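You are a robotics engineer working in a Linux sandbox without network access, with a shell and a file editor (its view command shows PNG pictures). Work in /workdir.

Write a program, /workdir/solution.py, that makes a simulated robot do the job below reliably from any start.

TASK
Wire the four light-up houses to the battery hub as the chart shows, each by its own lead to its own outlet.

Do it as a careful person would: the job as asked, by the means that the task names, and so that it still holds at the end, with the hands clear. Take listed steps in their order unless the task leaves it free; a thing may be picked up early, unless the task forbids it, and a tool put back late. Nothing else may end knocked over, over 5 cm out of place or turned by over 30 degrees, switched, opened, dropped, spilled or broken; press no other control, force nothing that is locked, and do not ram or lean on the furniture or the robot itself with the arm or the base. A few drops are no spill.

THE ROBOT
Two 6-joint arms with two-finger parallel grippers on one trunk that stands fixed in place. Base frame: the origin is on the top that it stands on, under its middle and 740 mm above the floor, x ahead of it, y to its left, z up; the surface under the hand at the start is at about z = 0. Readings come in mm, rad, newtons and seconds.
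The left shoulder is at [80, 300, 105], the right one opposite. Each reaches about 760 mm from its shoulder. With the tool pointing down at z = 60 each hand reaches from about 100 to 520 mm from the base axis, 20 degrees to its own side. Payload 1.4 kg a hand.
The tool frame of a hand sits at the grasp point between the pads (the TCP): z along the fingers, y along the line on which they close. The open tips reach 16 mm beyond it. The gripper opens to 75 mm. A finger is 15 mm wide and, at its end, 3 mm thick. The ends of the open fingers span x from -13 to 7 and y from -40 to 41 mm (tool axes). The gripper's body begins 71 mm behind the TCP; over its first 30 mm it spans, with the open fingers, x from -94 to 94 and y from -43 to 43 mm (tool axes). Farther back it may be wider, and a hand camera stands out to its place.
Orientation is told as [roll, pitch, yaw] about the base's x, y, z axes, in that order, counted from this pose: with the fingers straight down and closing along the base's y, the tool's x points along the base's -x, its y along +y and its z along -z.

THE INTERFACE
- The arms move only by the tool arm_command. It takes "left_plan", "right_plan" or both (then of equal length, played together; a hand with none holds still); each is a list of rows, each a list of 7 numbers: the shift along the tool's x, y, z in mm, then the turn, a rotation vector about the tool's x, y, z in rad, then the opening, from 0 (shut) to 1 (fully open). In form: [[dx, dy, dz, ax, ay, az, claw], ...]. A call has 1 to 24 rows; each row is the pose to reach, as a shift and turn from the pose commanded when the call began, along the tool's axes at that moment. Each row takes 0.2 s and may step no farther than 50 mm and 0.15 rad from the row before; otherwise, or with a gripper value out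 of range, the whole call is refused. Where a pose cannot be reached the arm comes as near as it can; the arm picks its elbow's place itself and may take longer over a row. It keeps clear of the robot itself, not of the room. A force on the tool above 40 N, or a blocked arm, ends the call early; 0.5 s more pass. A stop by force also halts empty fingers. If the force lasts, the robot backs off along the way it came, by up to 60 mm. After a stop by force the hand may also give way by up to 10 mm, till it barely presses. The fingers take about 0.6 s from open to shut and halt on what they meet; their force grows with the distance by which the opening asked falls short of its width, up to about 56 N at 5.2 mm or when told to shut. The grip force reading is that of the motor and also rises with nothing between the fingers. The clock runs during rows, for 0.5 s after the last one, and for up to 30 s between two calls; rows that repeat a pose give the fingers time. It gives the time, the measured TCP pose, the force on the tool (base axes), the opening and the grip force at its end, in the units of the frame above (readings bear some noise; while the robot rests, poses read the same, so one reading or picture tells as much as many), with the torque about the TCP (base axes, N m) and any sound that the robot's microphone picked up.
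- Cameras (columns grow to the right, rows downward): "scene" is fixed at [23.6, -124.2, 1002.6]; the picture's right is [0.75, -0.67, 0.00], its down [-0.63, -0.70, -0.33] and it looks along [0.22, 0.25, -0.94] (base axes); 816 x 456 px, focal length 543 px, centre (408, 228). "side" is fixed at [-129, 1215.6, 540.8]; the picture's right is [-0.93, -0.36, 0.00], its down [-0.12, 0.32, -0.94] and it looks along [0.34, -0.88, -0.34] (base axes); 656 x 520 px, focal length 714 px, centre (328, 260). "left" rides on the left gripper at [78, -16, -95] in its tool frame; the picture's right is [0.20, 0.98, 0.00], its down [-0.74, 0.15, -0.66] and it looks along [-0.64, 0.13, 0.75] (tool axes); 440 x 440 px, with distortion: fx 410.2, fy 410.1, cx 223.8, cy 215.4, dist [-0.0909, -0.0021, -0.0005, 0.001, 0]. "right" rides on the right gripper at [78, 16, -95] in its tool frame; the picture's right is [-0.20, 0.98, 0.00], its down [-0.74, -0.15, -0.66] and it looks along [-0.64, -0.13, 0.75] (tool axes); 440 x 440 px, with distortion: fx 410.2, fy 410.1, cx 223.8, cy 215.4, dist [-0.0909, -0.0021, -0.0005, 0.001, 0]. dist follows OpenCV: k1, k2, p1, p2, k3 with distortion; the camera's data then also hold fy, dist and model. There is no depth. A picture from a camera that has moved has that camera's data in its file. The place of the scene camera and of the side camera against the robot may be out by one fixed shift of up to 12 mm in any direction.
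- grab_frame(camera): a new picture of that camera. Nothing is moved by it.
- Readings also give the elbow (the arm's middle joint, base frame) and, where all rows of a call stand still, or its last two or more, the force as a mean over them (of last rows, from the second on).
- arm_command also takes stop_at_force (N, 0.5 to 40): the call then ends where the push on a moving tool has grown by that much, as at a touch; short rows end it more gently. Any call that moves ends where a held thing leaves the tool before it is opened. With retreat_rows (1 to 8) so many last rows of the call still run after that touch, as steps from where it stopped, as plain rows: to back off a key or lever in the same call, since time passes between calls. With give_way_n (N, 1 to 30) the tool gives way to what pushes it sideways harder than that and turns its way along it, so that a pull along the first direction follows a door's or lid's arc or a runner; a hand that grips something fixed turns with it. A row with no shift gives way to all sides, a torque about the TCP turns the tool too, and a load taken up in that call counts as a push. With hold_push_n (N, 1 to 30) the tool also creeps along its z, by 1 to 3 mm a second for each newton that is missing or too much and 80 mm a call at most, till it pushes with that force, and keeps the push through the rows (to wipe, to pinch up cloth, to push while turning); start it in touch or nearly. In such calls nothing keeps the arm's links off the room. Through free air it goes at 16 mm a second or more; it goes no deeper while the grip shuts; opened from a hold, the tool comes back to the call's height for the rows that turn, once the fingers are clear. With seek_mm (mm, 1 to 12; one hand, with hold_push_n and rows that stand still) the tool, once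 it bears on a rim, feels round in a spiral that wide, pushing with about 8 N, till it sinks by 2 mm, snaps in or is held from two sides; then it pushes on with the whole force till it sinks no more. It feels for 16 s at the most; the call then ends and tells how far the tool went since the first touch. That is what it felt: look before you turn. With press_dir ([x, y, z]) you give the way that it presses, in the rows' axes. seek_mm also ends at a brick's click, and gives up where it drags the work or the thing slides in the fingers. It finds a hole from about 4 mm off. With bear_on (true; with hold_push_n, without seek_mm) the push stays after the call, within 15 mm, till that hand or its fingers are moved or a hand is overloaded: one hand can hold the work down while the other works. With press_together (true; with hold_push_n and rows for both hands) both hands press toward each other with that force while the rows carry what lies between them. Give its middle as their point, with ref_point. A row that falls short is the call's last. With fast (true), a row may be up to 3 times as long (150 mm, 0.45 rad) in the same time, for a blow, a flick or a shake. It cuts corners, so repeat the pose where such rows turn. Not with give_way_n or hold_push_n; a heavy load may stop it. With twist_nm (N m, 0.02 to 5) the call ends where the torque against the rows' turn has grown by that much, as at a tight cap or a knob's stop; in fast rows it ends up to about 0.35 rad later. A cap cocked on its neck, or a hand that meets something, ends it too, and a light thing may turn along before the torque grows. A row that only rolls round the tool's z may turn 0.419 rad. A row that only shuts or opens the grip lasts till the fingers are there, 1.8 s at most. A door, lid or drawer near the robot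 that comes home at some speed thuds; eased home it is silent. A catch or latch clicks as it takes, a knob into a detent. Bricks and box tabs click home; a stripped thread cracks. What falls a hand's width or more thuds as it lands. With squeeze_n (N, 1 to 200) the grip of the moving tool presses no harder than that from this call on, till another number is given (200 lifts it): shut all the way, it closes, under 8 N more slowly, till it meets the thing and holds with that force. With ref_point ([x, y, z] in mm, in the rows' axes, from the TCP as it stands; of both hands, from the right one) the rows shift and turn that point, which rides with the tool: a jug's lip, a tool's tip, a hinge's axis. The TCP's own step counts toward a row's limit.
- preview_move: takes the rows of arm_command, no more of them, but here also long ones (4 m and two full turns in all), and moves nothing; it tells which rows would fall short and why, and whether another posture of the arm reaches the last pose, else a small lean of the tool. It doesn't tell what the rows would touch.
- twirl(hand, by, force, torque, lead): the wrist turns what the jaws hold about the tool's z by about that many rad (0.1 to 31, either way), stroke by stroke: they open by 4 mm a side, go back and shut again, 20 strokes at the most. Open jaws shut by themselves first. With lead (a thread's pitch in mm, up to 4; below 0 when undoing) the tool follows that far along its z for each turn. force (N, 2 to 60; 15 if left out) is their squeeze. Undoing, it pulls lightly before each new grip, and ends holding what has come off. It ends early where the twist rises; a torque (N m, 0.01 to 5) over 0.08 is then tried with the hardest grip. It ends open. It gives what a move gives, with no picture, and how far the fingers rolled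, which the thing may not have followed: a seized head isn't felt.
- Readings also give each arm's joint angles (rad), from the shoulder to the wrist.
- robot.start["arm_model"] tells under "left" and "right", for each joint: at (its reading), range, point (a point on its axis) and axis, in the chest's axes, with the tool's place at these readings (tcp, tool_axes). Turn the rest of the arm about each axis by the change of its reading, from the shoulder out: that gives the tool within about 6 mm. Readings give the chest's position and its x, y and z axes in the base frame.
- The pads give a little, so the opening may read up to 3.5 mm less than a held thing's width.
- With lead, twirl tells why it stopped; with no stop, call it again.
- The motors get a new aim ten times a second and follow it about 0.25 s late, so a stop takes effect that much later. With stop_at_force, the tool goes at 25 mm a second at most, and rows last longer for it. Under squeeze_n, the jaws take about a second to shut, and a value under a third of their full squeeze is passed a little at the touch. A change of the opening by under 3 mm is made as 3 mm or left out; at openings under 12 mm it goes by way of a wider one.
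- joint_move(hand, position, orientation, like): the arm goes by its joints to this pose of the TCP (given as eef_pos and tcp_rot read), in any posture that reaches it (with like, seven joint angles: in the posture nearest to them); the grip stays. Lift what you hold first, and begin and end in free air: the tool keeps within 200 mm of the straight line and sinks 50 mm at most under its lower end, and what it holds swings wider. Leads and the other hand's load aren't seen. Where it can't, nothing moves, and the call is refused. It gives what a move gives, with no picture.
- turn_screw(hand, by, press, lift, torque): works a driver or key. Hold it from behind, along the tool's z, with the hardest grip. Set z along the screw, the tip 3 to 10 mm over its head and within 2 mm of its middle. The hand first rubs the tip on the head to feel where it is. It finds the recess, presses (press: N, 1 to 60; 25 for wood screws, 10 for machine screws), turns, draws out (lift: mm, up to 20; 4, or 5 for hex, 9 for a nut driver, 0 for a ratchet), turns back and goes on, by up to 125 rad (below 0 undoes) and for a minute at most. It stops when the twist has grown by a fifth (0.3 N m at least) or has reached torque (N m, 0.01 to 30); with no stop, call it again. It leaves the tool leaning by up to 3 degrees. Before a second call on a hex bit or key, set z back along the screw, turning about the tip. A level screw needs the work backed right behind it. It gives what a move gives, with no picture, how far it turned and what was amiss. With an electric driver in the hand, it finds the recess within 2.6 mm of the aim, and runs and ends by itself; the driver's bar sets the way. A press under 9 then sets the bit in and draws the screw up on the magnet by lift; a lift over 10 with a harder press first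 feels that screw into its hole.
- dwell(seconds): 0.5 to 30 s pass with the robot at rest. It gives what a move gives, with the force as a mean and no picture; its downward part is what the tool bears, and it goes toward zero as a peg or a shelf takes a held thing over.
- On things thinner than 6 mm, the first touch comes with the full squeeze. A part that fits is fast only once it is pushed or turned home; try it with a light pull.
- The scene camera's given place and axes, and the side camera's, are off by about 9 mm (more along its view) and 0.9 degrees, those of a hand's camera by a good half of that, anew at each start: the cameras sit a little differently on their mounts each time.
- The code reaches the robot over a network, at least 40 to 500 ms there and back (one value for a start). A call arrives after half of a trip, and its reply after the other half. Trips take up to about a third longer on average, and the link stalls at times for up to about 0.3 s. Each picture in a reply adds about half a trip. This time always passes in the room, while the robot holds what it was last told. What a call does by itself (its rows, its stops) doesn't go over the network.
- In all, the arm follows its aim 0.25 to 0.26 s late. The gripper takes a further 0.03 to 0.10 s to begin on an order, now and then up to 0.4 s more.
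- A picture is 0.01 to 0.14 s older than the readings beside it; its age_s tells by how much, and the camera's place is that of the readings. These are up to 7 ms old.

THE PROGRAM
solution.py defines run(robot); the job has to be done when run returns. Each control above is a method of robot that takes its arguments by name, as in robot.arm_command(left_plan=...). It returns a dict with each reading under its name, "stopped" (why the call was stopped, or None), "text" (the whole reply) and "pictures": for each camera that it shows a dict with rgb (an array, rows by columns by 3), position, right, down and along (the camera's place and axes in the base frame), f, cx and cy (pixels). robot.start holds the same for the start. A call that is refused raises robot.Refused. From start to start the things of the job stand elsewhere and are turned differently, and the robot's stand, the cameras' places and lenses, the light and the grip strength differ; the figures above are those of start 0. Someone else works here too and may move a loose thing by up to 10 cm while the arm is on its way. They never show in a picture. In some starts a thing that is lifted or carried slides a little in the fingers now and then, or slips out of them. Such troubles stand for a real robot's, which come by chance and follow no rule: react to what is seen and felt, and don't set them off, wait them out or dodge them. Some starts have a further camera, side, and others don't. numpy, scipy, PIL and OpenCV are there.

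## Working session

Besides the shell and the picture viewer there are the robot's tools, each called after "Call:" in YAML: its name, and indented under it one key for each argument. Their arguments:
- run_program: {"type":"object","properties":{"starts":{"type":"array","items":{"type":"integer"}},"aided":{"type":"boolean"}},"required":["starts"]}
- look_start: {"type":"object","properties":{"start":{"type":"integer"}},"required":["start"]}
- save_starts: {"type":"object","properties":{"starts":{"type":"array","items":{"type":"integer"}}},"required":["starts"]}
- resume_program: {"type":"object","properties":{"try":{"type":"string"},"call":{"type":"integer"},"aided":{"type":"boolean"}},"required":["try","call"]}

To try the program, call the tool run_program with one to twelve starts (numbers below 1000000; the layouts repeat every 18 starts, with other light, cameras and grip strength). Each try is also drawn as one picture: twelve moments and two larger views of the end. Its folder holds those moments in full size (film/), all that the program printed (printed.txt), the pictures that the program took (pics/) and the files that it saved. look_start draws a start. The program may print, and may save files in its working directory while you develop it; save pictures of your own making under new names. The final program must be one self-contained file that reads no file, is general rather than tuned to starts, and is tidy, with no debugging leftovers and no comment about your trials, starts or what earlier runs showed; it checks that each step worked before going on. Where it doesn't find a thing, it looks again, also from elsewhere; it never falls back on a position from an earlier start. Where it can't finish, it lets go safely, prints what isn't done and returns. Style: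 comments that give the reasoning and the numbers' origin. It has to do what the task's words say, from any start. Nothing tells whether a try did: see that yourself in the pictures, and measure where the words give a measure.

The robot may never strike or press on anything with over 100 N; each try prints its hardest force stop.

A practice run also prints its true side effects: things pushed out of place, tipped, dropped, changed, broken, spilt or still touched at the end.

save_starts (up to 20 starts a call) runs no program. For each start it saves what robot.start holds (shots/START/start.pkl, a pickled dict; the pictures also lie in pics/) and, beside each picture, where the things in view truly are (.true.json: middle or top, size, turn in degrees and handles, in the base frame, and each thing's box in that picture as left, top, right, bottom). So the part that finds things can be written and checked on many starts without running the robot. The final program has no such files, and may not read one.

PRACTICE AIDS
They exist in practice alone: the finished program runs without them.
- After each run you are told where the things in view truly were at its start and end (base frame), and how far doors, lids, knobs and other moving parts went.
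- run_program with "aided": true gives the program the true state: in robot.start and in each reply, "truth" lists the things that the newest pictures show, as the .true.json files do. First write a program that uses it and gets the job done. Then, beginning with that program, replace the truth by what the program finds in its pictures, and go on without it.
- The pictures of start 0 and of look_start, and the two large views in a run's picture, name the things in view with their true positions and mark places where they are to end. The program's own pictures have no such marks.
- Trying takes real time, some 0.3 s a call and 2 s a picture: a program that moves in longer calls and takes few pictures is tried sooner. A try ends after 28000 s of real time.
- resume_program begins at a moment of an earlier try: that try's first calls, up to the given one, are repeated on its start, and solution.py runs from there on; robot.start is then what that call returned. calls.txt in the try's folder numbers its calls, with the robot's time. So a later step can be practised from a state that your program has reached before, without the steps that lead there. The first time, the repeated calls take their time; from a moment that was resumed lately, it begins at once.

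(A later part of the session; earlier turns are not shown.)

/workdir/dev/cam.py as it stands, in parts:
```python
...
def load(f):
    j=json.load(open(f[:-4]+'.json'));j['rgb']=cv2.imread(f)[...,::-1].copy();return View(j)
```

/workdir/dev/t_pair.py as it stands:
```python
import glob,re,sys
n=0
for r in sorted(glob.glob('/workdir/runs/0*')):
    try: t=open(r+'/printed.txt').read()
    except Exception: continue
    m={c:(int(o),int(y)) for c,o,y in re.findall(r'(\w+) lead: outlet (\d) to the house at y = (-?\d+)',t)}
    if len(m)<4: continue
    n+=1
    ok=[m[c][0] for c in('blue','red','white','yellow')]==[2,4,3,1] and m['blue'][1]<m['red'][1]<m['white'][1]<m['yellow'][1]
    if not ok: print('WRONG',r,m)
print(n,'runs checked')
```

Call:
run_program:
  starts: [128,129,130,131,132,133,140,142,144,145,148,154]

```text
start 128: the program ran to its end; ended at 1080 s after 724 calls; force stops 0; side effects: none; picture: runs/042_start128/film.png
truly, at the start (base frame, mm): yellow lead middle [158.0, -63.0, 2.0]; yellow plug middle [178.0, 84.0, 8.0], turned -109.0 degrees; yellow plug middle [215.0, 56.0, 8.0], turned -88.0 degrees; white lead middle [370.0, 280.0, 3.0]; white plug middle [306.0, 155.0, 8.0], turned -119.0 degrees; white plug middle [352.0, 148.0, 8.0], turned -108.0 degrees; red lead middle [298.0, -97.0, 2.0]; red plug middle [326.0, 48.0, 8.0], turned -104.0 degrees; red plug middle [363.0, 18.0, 8.0], turned -120.0 degrees; blue lead middle [372.0, 378.0, 2.0]; blue plug middle [340.0, 234.0, 8.0], turned -99.0 degrees; blue plug middle [385.0, 247.0, 8.0], turned -102.0 degrees; tall turned pedestal middle [405.0, -305.0, 36.0], turned 0.0 degrees; short turned pedestal middle [330.0, -315.0, 26.0], turned 0.0 degrees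; lamp post middle [490.0, -298.0, 41.0], turned 0.0 degrees; gold deer middle [410.0, -392.0, 28.0], turned -95.0 degrees
truly, at the end (base frame, mm): yellow lead middle [308.0, 275.0, 10.0]; yellow plug middle [411.0, 450.0, 32.0], turned 67.0 degrees; yellow plug middle [411.0, 110.0, 32.0], turned -30.0 degrees; white lead middle [366.0, 158.0, 26.0]; white plug middle [411.0, 30.0, 32.0], turned 113.0 degrees; white plug middle [411.0, 350.0, 32.0], turned -144.0 degrees; red lead middle [316.0, 106.0, 24.0]; red plug middle [411.0, 250.0, 32.0], turned 66.0 degrees; red plug middle [411.0, -10.0, 32.0], turned 98.0 degrees; blue lead middle [360.0, 8.0, 17.0]; blue plug middle [410.0, 70.0, 31.0], turned -161.0 degrees; blue plug middle [411.0, -160.0, 32.0], turned 116.0 degrees; checked village house middle [250.0, -482.0, 53.0], turned -91.0 degrees; gingham village house middle [322.0, -482.0, 53.0], turned -94.0 degrees; short turned pedestal middle [330.0, -392.0, 26.0], turned 0.0 degrees; snow roof middle [252.0, -345.0, 24.0], turned -87.0 degrees
blue lead: outlet 2 to the house at y = -165
red lead: outlet 4 to the house at y = 248
white lead: outlet 3 to the house at y = 349
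yellow lead: outlet 1 to the house at y = 450
setback: the blue plug is no longer where it was
setback: the blue plug is no longer where it was
setback: the white plug is no longer where it was
setback: the white plug is no longer where it was
setback: the white lead lies over its own plug
setback: the white lead lies over its own plug
setback: a pose is out of reach
setback: the white plug did not find outlet 3
setback: the white plug is no longer where it was
setback: the white lead lies over its own plug
setback: the yellow plug needs another grip
setback: the red plug is no longer where it was
setback: the red plug is no longer where it was
setback: a socket could not be made out
all eight plugs are home

start 129: the program ran to its end; ended at 883 s after 593 calls; force stops 0; side effects: none; picture: runs/042_start129/film.png
truly, at the start (base frame, mm): yellow lead middle [180.0, -104.0, 2.0]; yellow plug middle [237.0, 32.0, 8.0], turned -125.0 degrees; yellow plug middle [267.0, -5.0, 8.0], turned -103.0 degrees; white lead middle [312.0, 206.0, 3.0]; white plug middle [315.0, 62.0, 8.0], turned -82.0 degrees; white plug middle [356.0, 84.0, 8.0], turned -73.0 degrees; red lead middle [361.0, -146.0, 2.0]; red plug middle [322.0, -3.0, 8.0], turned -77.0 degrees; red plug middle [367.0, -14.0, 8.0], turned -93.0 degrees; blue lead middle [283.0, 344.0, 2.0]; blue plug middle [244.0, 201.0, 8.0], turned -100.0 degrees; blue plug middle [290.0, 212.0, 8.0], turned -116.0 degrees; tall turned pedestal middle [405.0, -355.0, 36.0], turned 0.0 degrees; lamp post middle [490.0, -348.0, 41.0], turned 0.0 degrees; short turned pedestal middle [330.0, -365.0, 26.0], turned 0.0 degrees; gold deer middle [410.0, -442.0, 28.0], turned -95.0 degrees
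truly, at the end (base frame, mm): yellow lead middle [350.0, 217.0, 14.0]; yellow plug middle [411.0, 60.0, 32.0], turned -17.0 degrees; yellow plug middle [411.0, 400.0, 32.0], turned 39.0 degrees; white lead middle [302.0, 150.0, 11.0]; white plug middle [411.0, -20.0, 32.0], turned 119.0 degrees; white plug middle [411.0, 300.0, 32.0], turned -166.0 degrees; red lead middle [321.0, 71.0, 12.0]; red plug middle [411.0, -60.0, 32.0], turned -83.0 degrees; red plug middle [411.0, 200.0, 32.0], turned 80.0 degrees; blue lead middle [317.0, -44.0, 10.0]; blue plug middle [411.0, -210.0, 32.0], turned 117.0 degrees; blue plug middle [411.0, 20.0, 32.0], turned -119.0 degrees; checked village house middle [250.0, -532.0, 53.0], turned -91.0 degrees; gingham village house middle [322.0, -532.0, 53.0], turned -94.0 degrees; snow roof middle [252.0, -395.0, 24.0], turned -87.0 degrees; short turned pedestal middle [330.0, -442.0, 26.0], turned 0.0 degrees
blue lead: outlet 2 to the house at y = -207
red lead: outlet 4 to the house at y = 203
white lead: outlet 3 to the house at y = 303
yellow lead: outlet 1 to the house at y = 403
setback: the white plug is no longer where it was
setback: the blue plug is no longer where it was
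setback: the white plug is no longer where it was
setback: the red plug is no longer where it was
setback: the yellow plug is no longer where it was
all eight plugs are home

start 130: the program ran to its end; ended at 923 s after 672 calls; force stops 1, the hardest at 46 N; side effects: none; picture: runs/042_start130/film.png
truly, at the start (base frame, mm): yellow lead middle [315.0, -165.0, 3.0]; yellow plug middle [220.0, -53.0, 8.0], turned -49.0 degrees; yellow plug middle [265.0, -43.0, 8.0], turned -62.0 degrees; white lead middle [287.0, 194.0, 2.0]; white plug middle [233.0, 57.0, 8.0], turned -117.0 degrees; white plug middle [279.0, 63.0, 8.0], turned -100.0 degrees; red lead middle [358.0, -71.0, 2.0]; red plug middle [348.0, 76.0, 8.0], turned -109.0 degrees; red plug middle [390.0, 57.0, 8.0], turned -75.0 degrees; blue lead middle [257.0, 361.0, 2.0]; blue plug middle [209.0, 222.0, 8.0], turned -104.0 degrees; blue plug middle [255.0, 229.0, 8.0], turned -107.0 degrees; tall turned pedestal middle [405.0, -355.0, 36.0], turned 0.0 degrees; lamp post middle [490.0, -348.0, 41.0], turned 0.0 degrees; short turned pedestal middle [330.0, -365.0, 26.0], turned 0.0 degrees; gold deer middle [410.0, -442.0, 28.0], turned -95.0 degrees
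truly, at the end (base frame, mm): yellow lead middle [330.0, 197.0, 24.0]; yellow plug middle [411.0, 399.0, 32.0], turned -23.0 degrees; yellow plug middle [411.0, 60.0, 32.0], turned -42.0 degrees; white lead middle [330.0, 127.0, 20.0]; white plug middle [411.0, 300.0, 32.0], turned 126.0 degrees; white plug middle [411.0, -20.0, 32.0], turned -153.0 degrees; red lead middle [340.0, 64.0, 12.0]; red plug middle [411.0, -60.0, 32.0], turned -64.0 degrees; red plug middle [411.0, 200.0, 32.0], turned 53.0 degrees; blue lead middle [330.0, -30.0, 24.0]; blue plug middle [411.0, -210.0, 32.0], turned 166.0 degrees; blue plug middle [411.0, 20.0, 32.0], turned -134.0 degrees; checked village house middle [250.0, -532.0, 53.0], turned -91.0 degrees; gingham village house middle [322.0, -532.0, 53.0], turned -94.0 degrees; snow roof middle [252.0, -395.0, 24.0], turned -87.0 degrees; short turned pedestal middle [330.0, -442.0, 26.0], turned 0.0 degrees
blue lead: outlet 2 to the house at y = -209
red lead: outlet 4 to the house at y = 201
white lead: outlet 3 to the house at y = 301
yellow lead: outlet 1 to the house at y = 401
setback: the yellow plug is no longer where it was
setback: the red plug is no longer where it was
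setback: the blue plug is no longer where it was
setback: the blue plug is no longer where it was
setback: another cord hangs on the blue plug
setback: the left arm was held up: stopped in row 7 (left hand): the force on the tool passed its limit at 46 N (the readings are from after the stop); the commanded pose is now the measured one
setback: the blue plug is no longer where it was
all eight plugs are home

start 131: the program ran to its end; ended at 919 s after 600 calls; force stops 0; side effects: none; picture: runs/042_start131/film.png
truly, at the start (base frame, mm): yellow lead middle [283.0, -59.0, 2.0]; yellow plug middle [321.0, 83.0, 8.0], turned -117.0 degrees; yellow plug middle [355.0, 51.0, 8.0], turned -95.0 degrees; white lead middle [350.0, 310.0, 2.0]; white plug middle [308.0, 169.0, 8.0], turned -112.0 degrees; white plug middle [354.0, 178.0, 8.0], turned -95.0 degrees; red lead middle [348.0, -256.0, 2.0]; red plug middle [335.0, -119.0, 8.0], turned -96.0 degrees; red plug middle [381.0, -130.0, 8.0], turned -89.0 degrees; blue lead middle [236.0, 222.0, 2.0]; blue plug middle [151.0, 101.0, 8.0], turned -120.0 degrees; blue plug middle [198.0, 96.0, 8.0], turned -123.0 degrees; tall turned pedestal middle [405.0, -355.0, 36.0], turned 0.0 degrees; lamp post middle [490.0, -348.0, 41.0], turned 0.0 degrees; short turned pedestal middle [330.0, -365.0, 26.0], turned 0.0 degrees; gold deer middle [410.0, -442.0, 28.0], turned -95.0 degrees
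truly, at the end (base frame, mm): yellow lead middle [342.0, 230.0, 23.0]; yellow plug middle [411.0, 60.0, 32.0], turned -66.0 degrees; yellow plug middle [411.0, 400.0, 32.0], turned 37.0 degrees; white lead middle [304.0, 140.0, 10.0]; white plug middle [411.0, -20.0, 32.0], turned -101.0 degrees; white plug middle [411.0, 300.0, 32.0], turned 163.0 degrees; red lead middle [291.0, 67.0, 14.0]; red plug middle [411.0, 200.0, 32.0], turned 69.0 degrees; red plug middle [410.0, -60.0, 32.0], turned -79.0 degrees; blue lead middle [286.0, -84.0, 12.0]; blue plug middle [411.0, -210.0, 32.0], turned 108.0 degrees; blue plug middle [411.0, 20.0, 32.0], turned -138.0 degrees; checked village house middle [250.0, -532.0, 53.0], turned -91.0 degrees; gingham village house middle [322.0, -532.0, 53.0], turned -94.0 degrees; snow roof middle [252.0, -395.0, 24.0], turned -87.0 degrees; short turned pedestal middle [330.0, -442.0, 26.0], turned 0.0 degrees
blue lead: outlet 2 to the house at y = -205
red lead: outlet 4 to the house at y = 204
white lead: outlet 3 to the house at y = 305
yellow lead: outlet 1 to the house at y = 406
setback: the yellow plug is no longer where it was
setback: a cord holds the right hand back
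setback: the red lead lies over its own plug
setback: the blue plug is no longer where it was
all eight plugs are home

start 132: the program ran to its end; ended at 993 s after 615 calls; force stops 0; side effects: none; picture: runs/042_start132/film.png
truly, at the start (base frame, mm): yellow lead middle [313.0, -120.0, 3.0]; yellow plug middle [333.0, 23.0, 8.0], turned -68.0 degrees; yellow plug middle [374.0, 0.0, 8.0], turned 24.0 degrees; white lead middle [388.0, 266.0, 2.0]; white plug middle [338.0, 137.0, 8.0], turned -118.0 degrees; white plug middle [384.0, 131.0, 8.0], turned -125.0 degrees; red lead middle [366.0, -199.0, 2.0]; red plug middle [322.0, -58.0, 8.0], turned 89.0 degrees; red plug middle [368.0, -67.0, 8.0], turned -89.0 degrees; blue lead middle [217.0, 313.0, 2.0]; blue plug middle [250.0, 169.0, 8.0], turned -72.0 degrees; blue plug middle [286.0, 200.0, 8.0], turned -74.0 degrees; tall turned pedestal middle [405.0, -355.0, 36.0], turned 0.0 degrees; lamp post middle [490.0, -348.0, 41.0], turned 0.0 degrees; short turned pedestal middle [330.0, -365.0, 26.0], turned 0.0 degrees; gold deer middle [410.0, -442.0, 28.0], turned -95.0 degrees
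truly, at the end (base frame, mm): yellow lead middle [329.0, 233.0, 20.0]; yellow plug middle [411.0, 60.0, 32.0], turned -60.0 degrees; yellow plug middle [411.0, 400.0, 32.0], turned -171.0 degrees; white lead middle [331.0, 139.0, 12.0]; white plug middle [411.0, 300.0, 32.0], turned -109.0 degrees; white plug middle [411.0, -20.0, 32.0], turned -7.0 degrees; red lead middle [290.0, 65.0, 11.0]; red plug middle [411.0, 200.0, 32.0], turned 63.0 degrees; red plug middle [411.0, -60.0, 32.0], turned -75.0 degrees; blue lead middle [307.0, -94.0, 11.0]; blue plug middle [411.0, 20.0, 32.0], turned -140.0 degrees; blue plug middle [411.0, -210.0, 32.0], turned 135.0 degrees; checked village house middle [250.0, -532.0, 53.0], turned -91.0 degrees; gingham village house middle [322.0, -532.0, 53.0], turned -94.0 degrees; snow roof middle [252.0, -395.0, 24.0], turned -87.0 degrees; short turned pedestal middle [330.0, -442.0, 26.0], turned 0.0 degrees
blue lead: outlet 2 to the house at y = -211
red lead: outlet 4 to the house at y = 199
white lead: outlet 3 to the house at y = 299
yellow lead: outlet 1 to the house at y = 399
setback: the yellow plug is no longer where it was
setback: the fingers do not get down by the yellow lead
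setback: the red plug is no longer where it was
setback: the blue plug is no longer where it was
all eight plugs are home

start 133: the program ran to its end; ended at 908 s after 631 calls; force stops 0; side effects: none; picture: runs/042_start133/film.png
truly, at the start (base frame, mm): yellow lead middle [233.0, -113.0, 2.0]; yellow plug middle [209.0, 33.0, 8.0], turned -93.0 degrees; yellow plug middle [253.0, 17.0, 8.0], turned -71.0 degrees; white lead middle [353.0, 255.0, 2.0]; white plug middle [353.0, 108.0, 8.0], turned -95.0 degrees; white plug middle [394.0, 130.0, 8.0], turned -79.0 degrees; red lead middle [371.0, -164.0, 2.0]; red plug middle [351.0, -18.0, 8.0], turned -85.0 degrees; red plug middle [395.0, -34.0, 8.0], turned -101.0 degrees; blue lead middle [262.0, 298.0, 2.0]; blue plug middle [247.0, 151.0, 8.0], turned -91.0 degrees; blue plug middle [290.0, 169.0, 8.0], turned -94.0 degrees; tall turned pedestal middle [405.0, -355.0, 36.0], turned 0.0 degrees; lamp post middle [490.0, -348.0, 41.0], turned 0.0 degrees; short turned pedestal middle [330.0, -365.0, 26.0], turned 0.0 degrees; gold deer middle [410.0, -442.0, 28.0], turned -95.0 degrees
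truly, at the end (base frame, mm): yellow lead middle [309.0, 226.0, 11.0]; yellow plug middle [411.0, 400.0, 31.0], turned -3.0 degrees; yellow plug middle [411.0, 60.0, 32.0], turned -43.0 degrees; white lead middle [334.0, 138.0, 12.0]; white plug middle [411.0, 300.0, 32.0], turned -145.0 degrees; white plug middle [411.0, -20.0, 32.0], turned 67.0 degrees; red lead middle [317.0, 70.0, 11.0]; red plug middle [411.0, -60.0, 32.0], turned -72.0 degrees; red plug middle [411.0, 200.0, 32.0], turned 38.0 degrees; blue lead middle [334.0, -110.0, 11.0]; blue plug middle [411.0, 20.0, 32.0], turned 40.0 degrees; blue plug middle [411.0, -210.0, 32.0], turned 151.0 degrees; checked village house middle [250.0, -532.0, 53.0], turned -91.0 degrees; gingham village house middle [322.0, -532.0, 53.0], turned -94.0 degrees; snow roof middle [252.0, -395.0, 24.0], turned -87.0 degrees; short turned pedestal middle [330.0, -442.0, 26.0], turned 0.0 degrees
blue lead: outlet 2 to the house at y = -206
red lead: outlet 4 to the house at y = 202
white lead: outlet 3 to the house at y = 304
yellow lead: outlet 1 to the house at y = 403
setback: the red plug is no longer where it was
all eight plugs are home

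start 140: the program ran to its end; ended at 1569 s after 983 calls; force stops 0; side effects: none; picture: runs/042_start140/film.png
truly, at the start (base frame, mm): yellow lead middle [181.0, 209.0, 2.0]; yellow plug middle [234.0, 347.0, 8.0], turned -123.0 degrees; yellow plug middle [265.0, 311.0, 8.0], turned -101.0 degrees; white lead middle [374.0, 521.0, 2.0]; white plug middle [317.0, 394.0, 8.0], turned -120.0 degrees; white plug middle [363.0, 386.0, 8.0], turned -126.0 degrees; red lead middle [285.0, 66.0, 2.0]; red plug middle [313.0, 211.0, 8.0], turned -104.0 degrees; red plug middle [349.0, 182.0, 8.0], turned -120.0 degrees; blue lead middle [150.0, 563.0, 2.0]; blue plug middle [190.0, 421.0, 8.0], turned -69.0 degrees; blue plug middle [224.0, 454.0, 8.0], turned -72.0 degrees; gingham village house middle [322.0, -232.0, 53.0], turned -94.0 degrees; street board middle [463.0, -400.0, 16.0], turned -90.0 degrees; checked village house middle [250.0, -232.0, 53.0], turned -91.0 degrees; gold deer middle [410.0, -142.0, 28.0], turned -95.0 degrees
truly, at the end (base frame, mm): yellow lead middle [333.0, 493.0, 18.0]; yellow plug middle [411.0, 700.0, 32.0], turned 79.0 degrees; yellow plug middle [411.0, 360.0, 32.0], turned 90.0 degrees; white lead middle [337.0, 441.0, 14.0]; white plug middle [411.0, 600.0, 32.0], turned 91.0 degrees; white plug middle [411.0, 280.0, 32.0], turned -142.0 degrees; red lead middle [303.0, 385.0, 14.0]; red plug middle [410.0, 500.0, 32.0], turned 57.0 degrees; red plug middle [411.0, 240.0, 32.0], turned 90.0 degrees; blue lead middle [329.0, 265.0, 17.0]; blue plug middle [411.0, 320.0, 32.0], turned -108.0 degrees; blue plug middle [411.0, 90.0, 32.0], turned -91.0 degrees; green brush tree middle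 [250.0, -450.0, 43.0], turned -90.0 degrees; picket fence middle [255.0, -523.0, 19.0], turned -86.0 degrees; green brush tree middle [325.0, -448.0, 43.0], turned -90.0 degrees; picket fence middle [325.0, -518.0, 19.0], turned -93.0 degrees
blue lead: outlet 2 to the house at y = 79
red lead: outlet 4 to the house at y = 491
white lead: outlet 3 to the house at y = 592
yellow lead: outlet 1 to the house at y = 691
setback: the white plug is no longer where it was
setback: the red lead lies over its own plug
setback: the yellow plug is no longer where it was
setback: the yellow lead lies over its own plug
setback: the yellow plug needs another grip
setback: the yellow cord is not where it seemed to be
setback: the yellow plug needs another grip
setback: the yellow cord is not where it seemed to be
setback: the yellow lead lies over its own plug
setback on the way to a look: the left arm was held up: row 5 (row 5: the arm would meet the robot's body; short by 10.0 mm and 0.122 rad)
setback on the way to a look: the left arm was held up: row 1 (row 1: the arm would meet the robot's body; short by 7.0 mm and 0.035 rad)
setback on the way to a look: the left arm was held up: row 8 (row 8: the arm would meet the robot's body; short by 7.0 mm and 0.07 rad)
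setback: the yellow plug needs another grip
setback: the blue plug is no longer where it was
setback: the yellow plug is no longer where it was
setback: the yellow cord is not where it seemed to be
all eight plugs are home

start 142: the program ran to its end; ended at 1212 s after 659 calls; force stops 0; side effects: none; picture: runs/042_start142/film.png
truly, at the start (base frame, mm): yellow lead middle [290.0, -161.0, 3.0]; yellow plug middle [185.0, -57.0, 8.0], turned -122.0 degrees; yellow plug middle [230.0, -43.0, 8.0], turned -122.0 degrees; white lead middle [302.0, 275.0, 2.0]; white plug middle [316.0, 126.0, 8.0], turned -54.0 degrees; white plug middle [345.0, 163.0, 8.0], turned -63.0 degrees; red lead middle [287.0, -201.0, 4.0]; red plug middle [321.0, -59.0, 8.0], turned -104.0 degrees; red plug middle [358.0, -89.0, 8.0], turned -121.0 degrees; blue lead middle [229.0, 335.0, 2.0]; blue plug middle [213.0, 189.0, 8.0], turned -91.0 degrees; blue plug middle [256.0, 206.0, 8.0], turned -94.0 degrees; tall turned pedestal middle [405.0, -355.0, 36.0], turned 0.0 degrees; lamp post middle [490.0, -348.0, 41.0], turned 0.0 degrees; short turned pedestal middle [330.0, -365.0, 26.0], turned 0.0 degrees; gold deer middle [410.0, -442.0, 28.0], turned -95.0 degrees
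truly, at the end (base frame, mm): yellow lead middle [342.0, 198.0, 15.0]; yellow plug middle [411.0, 400.0, 32.0], turned 64.0 degrees; yellow plug middle [411.0, 60.0, 32.0], turned -86.0 degrees; white lead middle [306.0, 148.0, 10.0]; white plug middle [411.0, -20.0, 32.0], turned 166.0 degrees; white plug middle [411.0, 300.0, 32.0], turned -114.0 degrees; red lead middle [348.0, 98.0, 17.0]; red plug middle [411.0, -60.0, 32.0], turned 104.0 degrees; red plug middle [411.0, 200.0, 32.0], turned 91.0 degrees; blue lead middle [362.0, -58.0, 20.0]; blue plug middle [411.0, -210.0, 32.0], turned 60.0 degrees; blue plug middle [411.0, 20.0, 32.0], turned 90.0 degrees; checked village house middle [250.0, -532.0, 53.0], turned -91.0 degrees; gingham village house middle [322.0, -532.0, 53.0], turned -94.0 degrees; snow roof middle [252.0, -395.0, 24.0], turned -87.0 degrees; short turned pedestal middle [330.0, -442.0, 26.0], turned 0.0 degrees
blue lead: outlet 2 to the house at y = -209
red lead: outlet 4 to the house at y = 200
white lead: outlet 3 to the house at y = 301
yellow lead: outlet 1 to the house at y = 402
setback: the blue plug is no longer where it was
setback: the blue lead lies over its own plug
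setback: the fingers do not get down by the blue lead
setback: the blue lead lies over its own plug
setback: the blue plug needs another grip
setback: the blue plug needs another grip
all eight plugs are home

start 144: the program ran to its end; ended at 1488 s after 955 calls; force stops 0; side effects: none; picture: runs/042_start144/film.png
truly, at the start (base frame, mm): yellow lead middle [343.0, -20.0, 4.0]; yellow plug middle [265.0, 111.0, 8.0], turned 140.0 degrees; yellow plug middle [318.0, 104.0, 8.0], turned -110.0 degrees; white lead middle [290.0, 341.0, 2.0]; white plug middle [333.0, 200.0, 8.0], turned -78.0 degrees; white plug middle [366.0, 233.0, 8.0], turned -62.0 degrees; red lead middle [363.0, -56.0, 3.0]; red plug middle [356.0, 86.0, 8.0], turned -89.0 degrees; red plug middle [398.0, 75.0, 8.0], turned 49.0 degrees; blue lead middle [162.0, 408.0, 2.0]; blue plug middle [210.0, 269.0, 8.0], turned -66.0 degrees; blue plug middle [242.0, 303.0, 8.0], turned -69.0 degrees; tall turned pedestal middle [405.0, -255.0, 36.0], turned 0.0 degrees; gold deer middle [410.0, -342.0, 28.0], turned -95.0 degrees; short turned pedestal middle [330.0, -265.0, 26.0], turned 0.0 degrees; short turned pedestal middle [330.0, -342.0, 26.0], turned 0.0 degrees
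truly, at the end (base frame, mm): yellow lead middle [340.0, 308.0, 14.0]; yellow plug middle [411.0, 500.0, 32.0], turned 75.0 degrees; yellow plug middle [411.0, 160.0, 32.0], turned -57.0 degrees; white lead middle [323.0, 248.0, 14.0]; white plug middle [411.0, 80.0, 32.0], turned -93.0 degrees; white plug middle [411.0, 400.0, 32.0], turned 138.0 degrees; red lead middle [354.0, 194.0, 19.0]; red plug middle [411.0, 41.0, 32.0], turned 90.0 degrees; red plug middle [411.0, 300.0, 32.0], turned 91.0 degrees; blue lead middle [299.0, 49.0, 12.0]; blue plug middle [411.0, -109.0, 32.0], turned -101.0 degrees; blue plug middle [411.0, 120.0, 32.0], turned 137.0 degrees; checked village house middle [250.0, -432.0, 53.0], turned -91.0 degrees; gingham village house middle [322.0, -432.0, 53.0], turned -94.0 degrees; short turned pedestal middle [330.0, -342.0, 26.0], turned 0.0 degrees; green brush tree middle [250.0, -650.0, 43.0], turned -90.0 degrees
blue lead: outlet 2 to the house at y = -108
red lead: outlet 4 to the house at y = 303
white lead: outlet 3 to the house at y = 404
yellow lead: outlet 1 to the house at y = 505
setback: the yellow plug needs another grip
setback: the blue plug needs another grip
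setback: the blue plug did not find its house
setback: there is no place to lay the red plug
setback: a pose is out of reach
setback: there is no room for the fingers by the red plug
setback: the yellow plug is no longer where it was
setback: the red plug is no longer where it was
setback: the red plug is no longer where it was
setback: the red plug needs another grip
setback: another cord hangs on the red plug
setback: the red plug needs another grip
setback: the red plug needs another grip
setback: the red plug sits askew in the fingers
all eight plugs are home

start 145: the program ran to its end; ended at 1137 s after 594 calls; force stops 0; side effects: none; picture: runs/042_start145/film.png
truly, at the start (base frame, mm): yellow lead middle [330.0, -153.0, 3.0]; yellow plug middle [220.0, -53.0, 8.0], turned -140.0 degrees; yellow plug middle [265.0, -42.0, 8.0], turned -96.0 degrees; white lead middle [382.0, 233.0, 2.0]; white plug middle [316.0, 113.0, 8.0], turned -127.0 degrees; white plug middle [360.0, 99.0, 8.0], turned -140.0 degrees; red lead middle [363.0, -141.0, 4.0]; red plug middle [357.0, 6.0, 8.0], turned -167.0 degrees; red plug middle [396.0, -14.0, 8.0], turned -171.0 degrees; blue lead middle [212.0, 220.0, 2.0]; blue plug middle [153.0, 85.0, 8.0], turned -108.0 degrees; blue plug middle [200.0, 89.0, 8.0], turned -111.0 degrees; tall turned pedestal middle [405.0, -355.0, 36.0], turned 0.0 degrees; lamp post middle [490.0, -348.0, 41.0], turned 0.0 degrees; short turned pedestal middle [330.0, -365.0, 26.0], turned 0.0 degrees; gold deer middle [410.0, -442.0, 28.0], turned -95.0 degrees
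truly, at the end (base frame, mm): yellow lead middle [319.0, 211.0, 9.0]; yellow plug middle [411.0, 400.0, 32.0], turned 5.0 degrees; yellow plug middle [411.0, 60.0, 32.0], turned -19.0 degrees; white lead middle [352.0, 136.0, 13.0]; white plug middle [411.0, 300.0, 32.0], turned 161.0 degrees; white plug middle [411.0, -20.0, 32.0], turned -158.0 degrees; red lead middle [335.0, 81.0, 16.0]; red plug middle [411.0, -60.0, 32.0], turned 50.0 degrees; red plug middle [411.0, 200.0, 32.0], turned 60.0 degrees; checked village house middle [250.0, -532.0, 53.0], turned -91.0 degrees; gingham village house middle [322.0, -532.0, 53.0], turned -94.0 degrees; snow roof middle [252.0, -395.0, 24.0], turned -87.0 degrees; short turned pedestal middle [330.0, -442.0, 26.0], turned 0.0 degrees; short turned pedestal middle [330.0, -365.0, 26.0], turned 0.0 degrees; gold deer middle [410.0, -442.0, 28.0], turned -95.0 degrees; tall turned pedestal middle [405.0, -355.0, 36.0], turned 0.0 degrees
blue lead: outlet 2 to the house at y = -201
red lead: outlet 4 to the house at y = 207
white lead: outlet 3 to the house at y = 308
yellow lead: outlet 1 to the house at y = 409
setback: a cord holds the left hand back
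all eight plugs are home

start 148: the program ran to its end; ended at 908 s after 634 calls; force stops 0; side effects: none; picture: runs/042_start148/film.png
truly, at the start (base frame, mm): yellow lead middle [315.0, -165.0, 3.0]; yellow plug middle [220.0, -53.0, 8.0], turned -49.0 degrees; yellow plug middle [265.0, -43.0, 8.0], turned -62.0 degrees; white lead middle [287.0, 194.0, 2.0]; white plug middle [233.0, 57.0, 8.0], turned -117.0 degrees; white plug middle [279.0, 63.0, 8.0], turned -100.0 degrees; red lead middle [358.0, -71.0, 2.0]; red plug middle [348.0, 76.0, 8.0], turned -109.0 degrees; red plug middle [390.0, 57.0, 8.0], turned -75.0 degrees; blue lead middle [257.0, 361.0, 2.0]; blue plug middle [209.0, 222.0, 8.0], turned -104.0 degrees; blue plug middle [255.0, 229.0, 8.0], turned -107.0 degrees; tall turned pedestal middle [405.0, -355.0, 36.0], turned 0.0 degrees; lamp post middle [490.0, -348.0, 41.0], turned 0.0 degrees; short turned pedestal middle [330.0, -365.0, 26.0], turned 0.0 degrees; gold deer middle [410.0, -442.0, 28.0], turned -95.0 degrees
truly, at the end (base frame, mm): yellow lead middle [312.0, 223.0, 9.0]; yellow plug middle [411.0, 400.0, 32.0], turned 41.0 degrees; yellow plug middle [411.0, 60.0, 32.0], turned 51.0 degrees; white lead middle [348.0, 163.0, 13.0]; white plug middle [411.0, -20.0, 32.0], turned 90.0 degrees; white plug middle [411.0, 300.0, 32.0], turned -14.0 degrees; red lead middle [293.0, 58.0, 10.0]; red plug middle [411.0, 200.0, 32.0], turned 69.0 degrees; red plug middle [411.0, -60.0, 32.0], turned -39.0 degrees; blue lead middle [286.0, -86.0, 11.0]; blue plug middle [411.0, -210.0, 32.0], turned 146.0 degrees; blue plug middle [411.0, 20.0, 32.0], turned -109.0 degrees; checked village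 house middle [250.0, -532.0, 53.0], turned -91.0 degrees; gingham village house middle [322.0, -532.0, 53.0], turned -94.0 degrees; snow roof middle [252.0, -395.0, 24.0], turned -87.0 degrees; short turned pedestal middle [330.0, -442.0, 26.0], turned 0.0 degrees
blue lead: outlet 2 to the house at y = -210
red lead: outlet 4 to the house at y = 200
white lead: outlet 3 to the house at y = 301
yellow lead: outlet 1 to the house at y = 402
setback: the blue lead lies over its own plug
setback: the blue plug is no longer where it was
all eight plugs are home

start 154: the program ran to its end; ended at 1222 s after 756 calls; force stops 0; side effects: none; picture: runs/042_start154/film.png
truly, at the start (base frame, mm): yellow lead middle [261.0, -269.0, 6.0]; yellow plug middle [245.0, -133.0, 8.0], turned -55.0 degrees; yellow plug middle [291.0, -137.0, 8.0], turned -85.0 degrees; white lead middle [238.0, 194.0, 4.0]; white plug middle [243.0, 49.0, 8.0], turned -80.0 degrees; white plug middle [283.0, 73.0, 8.0], turned -80.0 degrees; red lead middle [375.0, -136.0, 2.0]; red plug middle [339.0, -1.0, 8.0], turned -70.0 degrees; red plug middle [386.0, 0.0, 8.0], turned -66.0 degrees; blue lead middle [285.0, 323.0, 2.0]; blue plug middle [217.0, 192.0, 8.0], turned -111.0 degrees; blue plug middle [264.0, 193.0, 8.0], turned 73.0 degrees; tall turned pedestal middle [405.0, -355.0, 36.0], turned 0.0 degrees; lamp post middle [490.0, -348.0, 41.0], turned 0.0 degrees; short turned pedestal middle [330.0, -365.0, 26.0], turned 0.0 degrees; tartan village house middle [515.0, -430.0, 53.0], turned -86.0 degrees
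truly, at the end (base frame, mm): yellow lead middle [346.0, 203.0, 19.0]; yellow plug middle [411.0, 400.0, 32.0], turned -26.0 degrees; yellow plug middle [411.0, 60.0, 32.0], turned 40.0 degrees; white lead middle [352.0, 130.0, 17.0]; white plug middle [411.0, 300.0, 32.0], turned 90.0 degrees; white plug middle [411.0, -20.0, 32.0], turned -118.0 degrees; red lead middle [296.0, 46.0, 10.0]; red plug middle [411.0, 200.0, 32.0], turned 45.0 degrees; red plug middle [411.0, -60.0, 32.0], turned -61.0 degrees; blue lead middle [355.0, -15.0, 24.0]; blue plug middle [411.0, -210.0, 32.0], turned 126.0 degrees; blue plug middle [411.0, 20.0, 32.0], turned -96.0 degrees; checked village house middle [250.0, -532.0, 53.0], turned -91.0 degrees; gingham village house middle [322.0, -532.0, 53.0], turned -94.0 degrees; short turned pedestal middle [330.0, -442.0, 26.0], turned 0.0 degrees; snow roof middle [252.0, -395.0, 24.0], turned -87.0 degrees
blue lead: outlet 2 to the house at y = -212
red lead: outlet 4 to the house at y = 197
white lead: outlet 3 to the house at y = 298
yellow lead: outlet 1 to the house at y = 399
setback: the blue plug is no longer where it was
setback: the yellow plug is no longer where it was
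setback: the fingers missed the yellow cord
setback: the yellow lead lies over its own plug
setback: the yellow lead lies over its own plug
setback: the yellow plug is no longer where it was
all eight plugs are home
```

```bash
cd /workdir && md5sum solution.py; ls runs/042_start145/pics | tail -14; ls runs/042_start145/film; ls runs/042_start130/pics | wc -l; grep -vn "arm_command$\|grab_frame$" runs/042_start130/calls.txt | head; python3 dev/t_pair.py
```

```text
1b3ee487cd6e1279161dc721531f191c  solution.py
631_right.json
631_right.png
636_right.json
636_right.png
638_right.json
638_right.png
640_right.json
640_right.png
643_left.json
643_left.png
645_left.json
645_left.png
647_left.json
647_left.png
00_0s.png
01_47s.png
02_100s.png
03_133s.png
04_192s.png
05_272s.png
06_380s.png
07_528s.png
08_725s.png
09_855s.png
10_999s.png
11_1137s.png
506
WRONG /workdir/runs/038_start82 {'blue': (2, -213), 'red': (4, 401), 'white': (3, 198), 'yellow': (1, 300)}
141 runs checked
```

View /workdir/runs/042_start145/film.png

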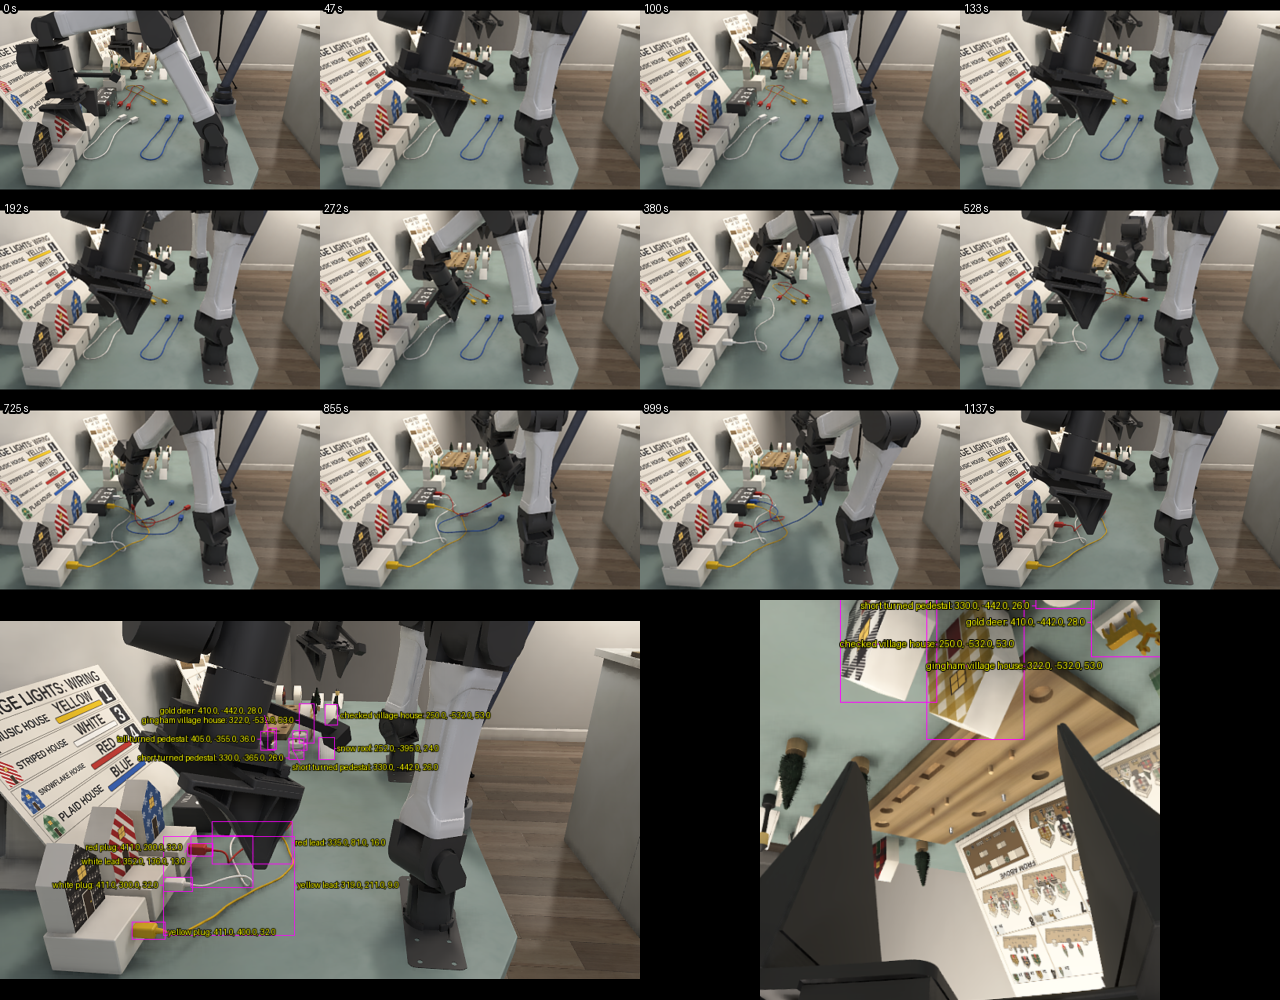

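```bash
cd /workdir && python3 - <<'E'
import glob
from PIL import Image, ImageDraw
fs=sorted(glob.glob('runs/042_start145/pics/*.png'))[-6:]
out=Image.new('RGB',(520*3,520*2))
for k,f in enumerate(fs):
    im=Image.open(f).convert('RGB').resize((520,520),Image.LANCZOS)
    ImageDraw.Draw(im).text((4,4),f.split('/')[-1],fill=(255,255,0))
    out.paste(im,(520*(k%3),520*(k//3)))
out.save('dev/t.png')
E
cat runs/042_start130/printed.txt; ls runs/042_start130/pics | grep png | sed -E 's/^[0-9]+_//' | sort | uniq -c; python3 - <<'E'
# calls whose duration is unlike their neighbours don't identify the stop; list pictures with their camera heights instead
import glob,json
for f in sorted(glob.glob('/workdir/runs/042_start130/pics/*.json'))[-3:]:
    print(f, json.load(open(f)))
E
```

```text
blue lead: outlet 2 to the house at y = -209
red lead: outlet 4 to the house at y = 201
white lead: outlet 3 to the house at y = 301
yellow lead: outlet 1 to the house at y = 401
setback: the yellow plug is no longer where it was
setback: the red plug is no longer where it was
setback: the blue plug is no longer where it was
setback: the blue plug is no longer where it was
setback: another cord hangs on the blue plug
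setback: the left arm was held up: stopped in row 7 (left hand): the force on the tool passed its limit at 46 N (the readings are from after the stop); the commanded pose is now the measured one
setback: the blue plug is no longer where it was
all eight plugs are home
    156 left.png
     95 right.png
      1 scene.png
      1 side.png
/workdir/runs/042_start130/pics/718_left.json {'position': [291.8, 179.3, 216.5], 'right': [-0.2329, 0.9718, -0.0359], 'down': [0.5989, 0.1724, 0.782], 'along': [0.7662, 0.1606, -0.6222], 'f': 410.2, 'cx': 223.8, 'cy': 215.4, 'fy': 410.1, 'dist': [-0.0909, -0.0021, -0.0005, 0.001, 0], 'model': 'radial', 'age_s': 0.05}
/workdir/runs/042_start130/pics/720_left.json {'position': [288.0, 280.1, 219.0], 'right': [-0.2295, 0.9727, -0.0352], 'down': [0.6076, 0.1714, 0.7755], 'along': [0.7603, 0.1566, -0.6303], 'f': 410.2, 'cx': 223.8, 'cy': 215.4, 'fy': 410.1, 'dist': [-0.0909, -0.0021, -0.0005, 0.001, 0], 'model': 'radial', 'age_s': 0.042}
/workdir/runs/042_start130/pics/722_left.json {'position': [290.2, 382.4, 221.9], 'right': [-0.2264, 0.9734, -0.0348], 'down': [0.5976, 0.1671, 0.7842], 'along': [0.7691, 0.1567, -0.6195], 'f': 410.2, 'cx': 223.8, 'cy': 215.4, 'fy': 410.1, 'dist': [-0.0909, -0.0021, -0.0005, 0.001, 0], 'model': 'radial', 'age_s': 0.044}
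```

View /workdir/dev/t.png

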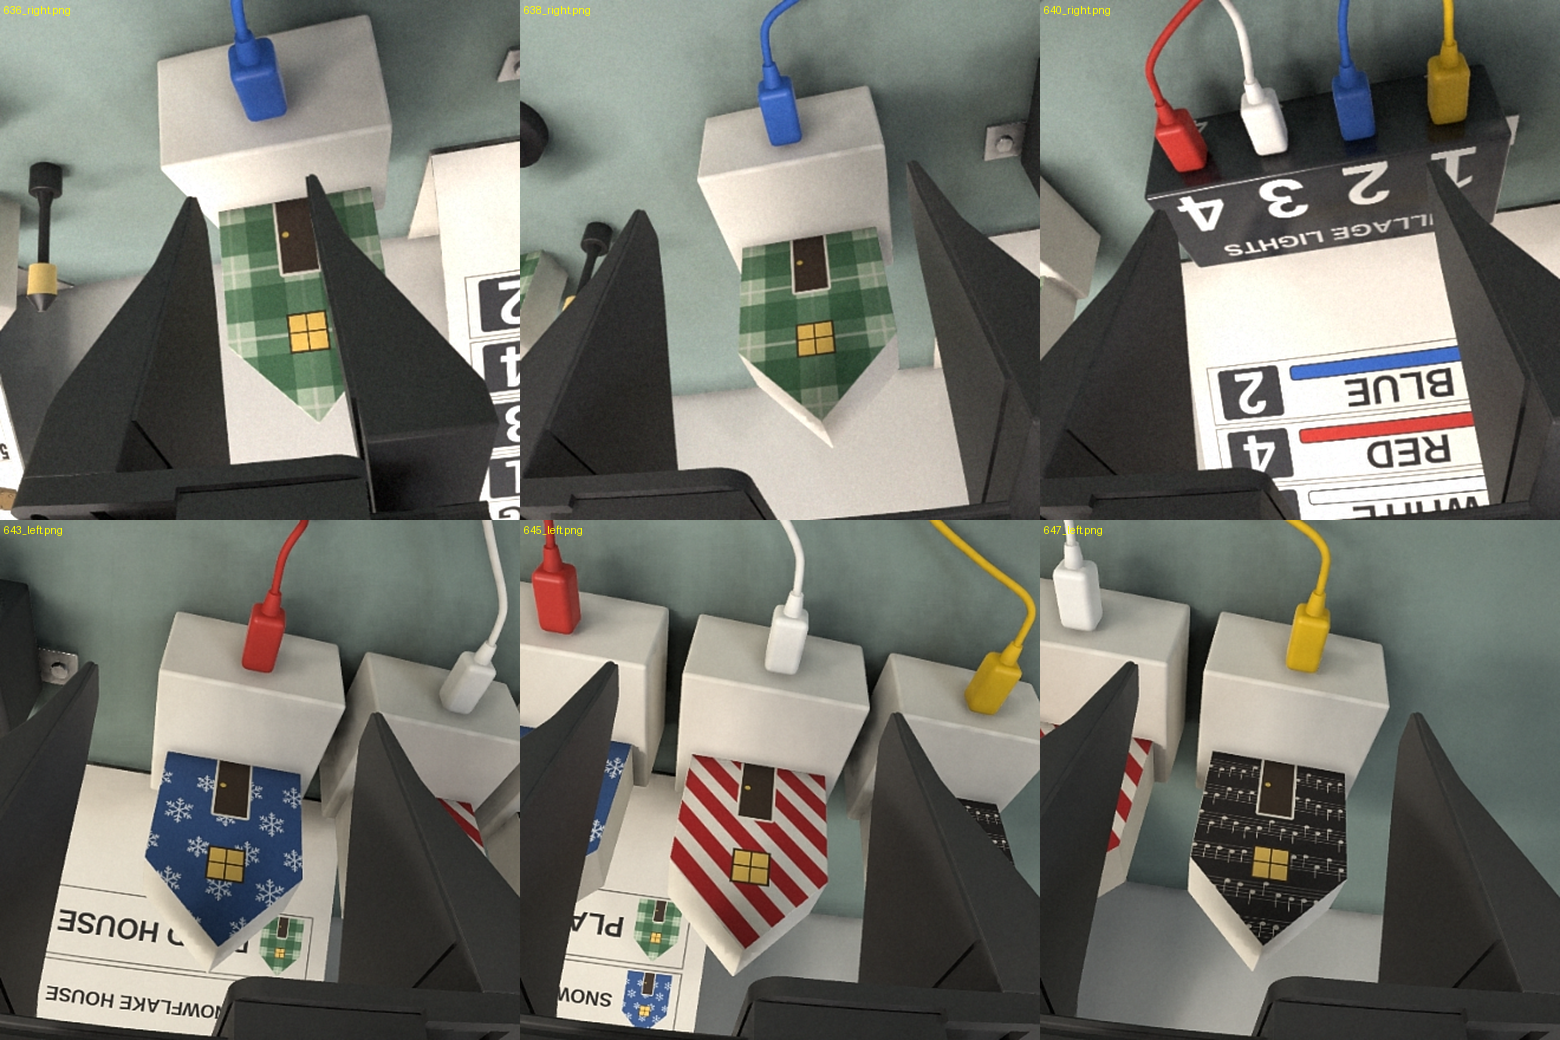

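```bash
cd /workdir && python3 - <<'E'
import glob,json
from PIL import Image, ImageDraw
fs=sorted(glob.glob('runs/042_start130/pics/*.png'))[-64:-4]
out=Image.new('RGB',(190*10,190*6))
for k,f in enumerate(fs):
    im=Image.open(f).convert('RGB').resize((190,190),Image.LANCZOS)
    p=json.load(open(f[:-3]+'json'))['position']
    ImageDraw.Draw(im).text((2,2),f.split('/')[-1][:5]+' %d %d %d'%tuple(p),fill=(255,255,0))
    out.paste(im,(190*(k%10),190*(k//10)))
out.save('dev/t.png')
E
```

```text
(no output)
```

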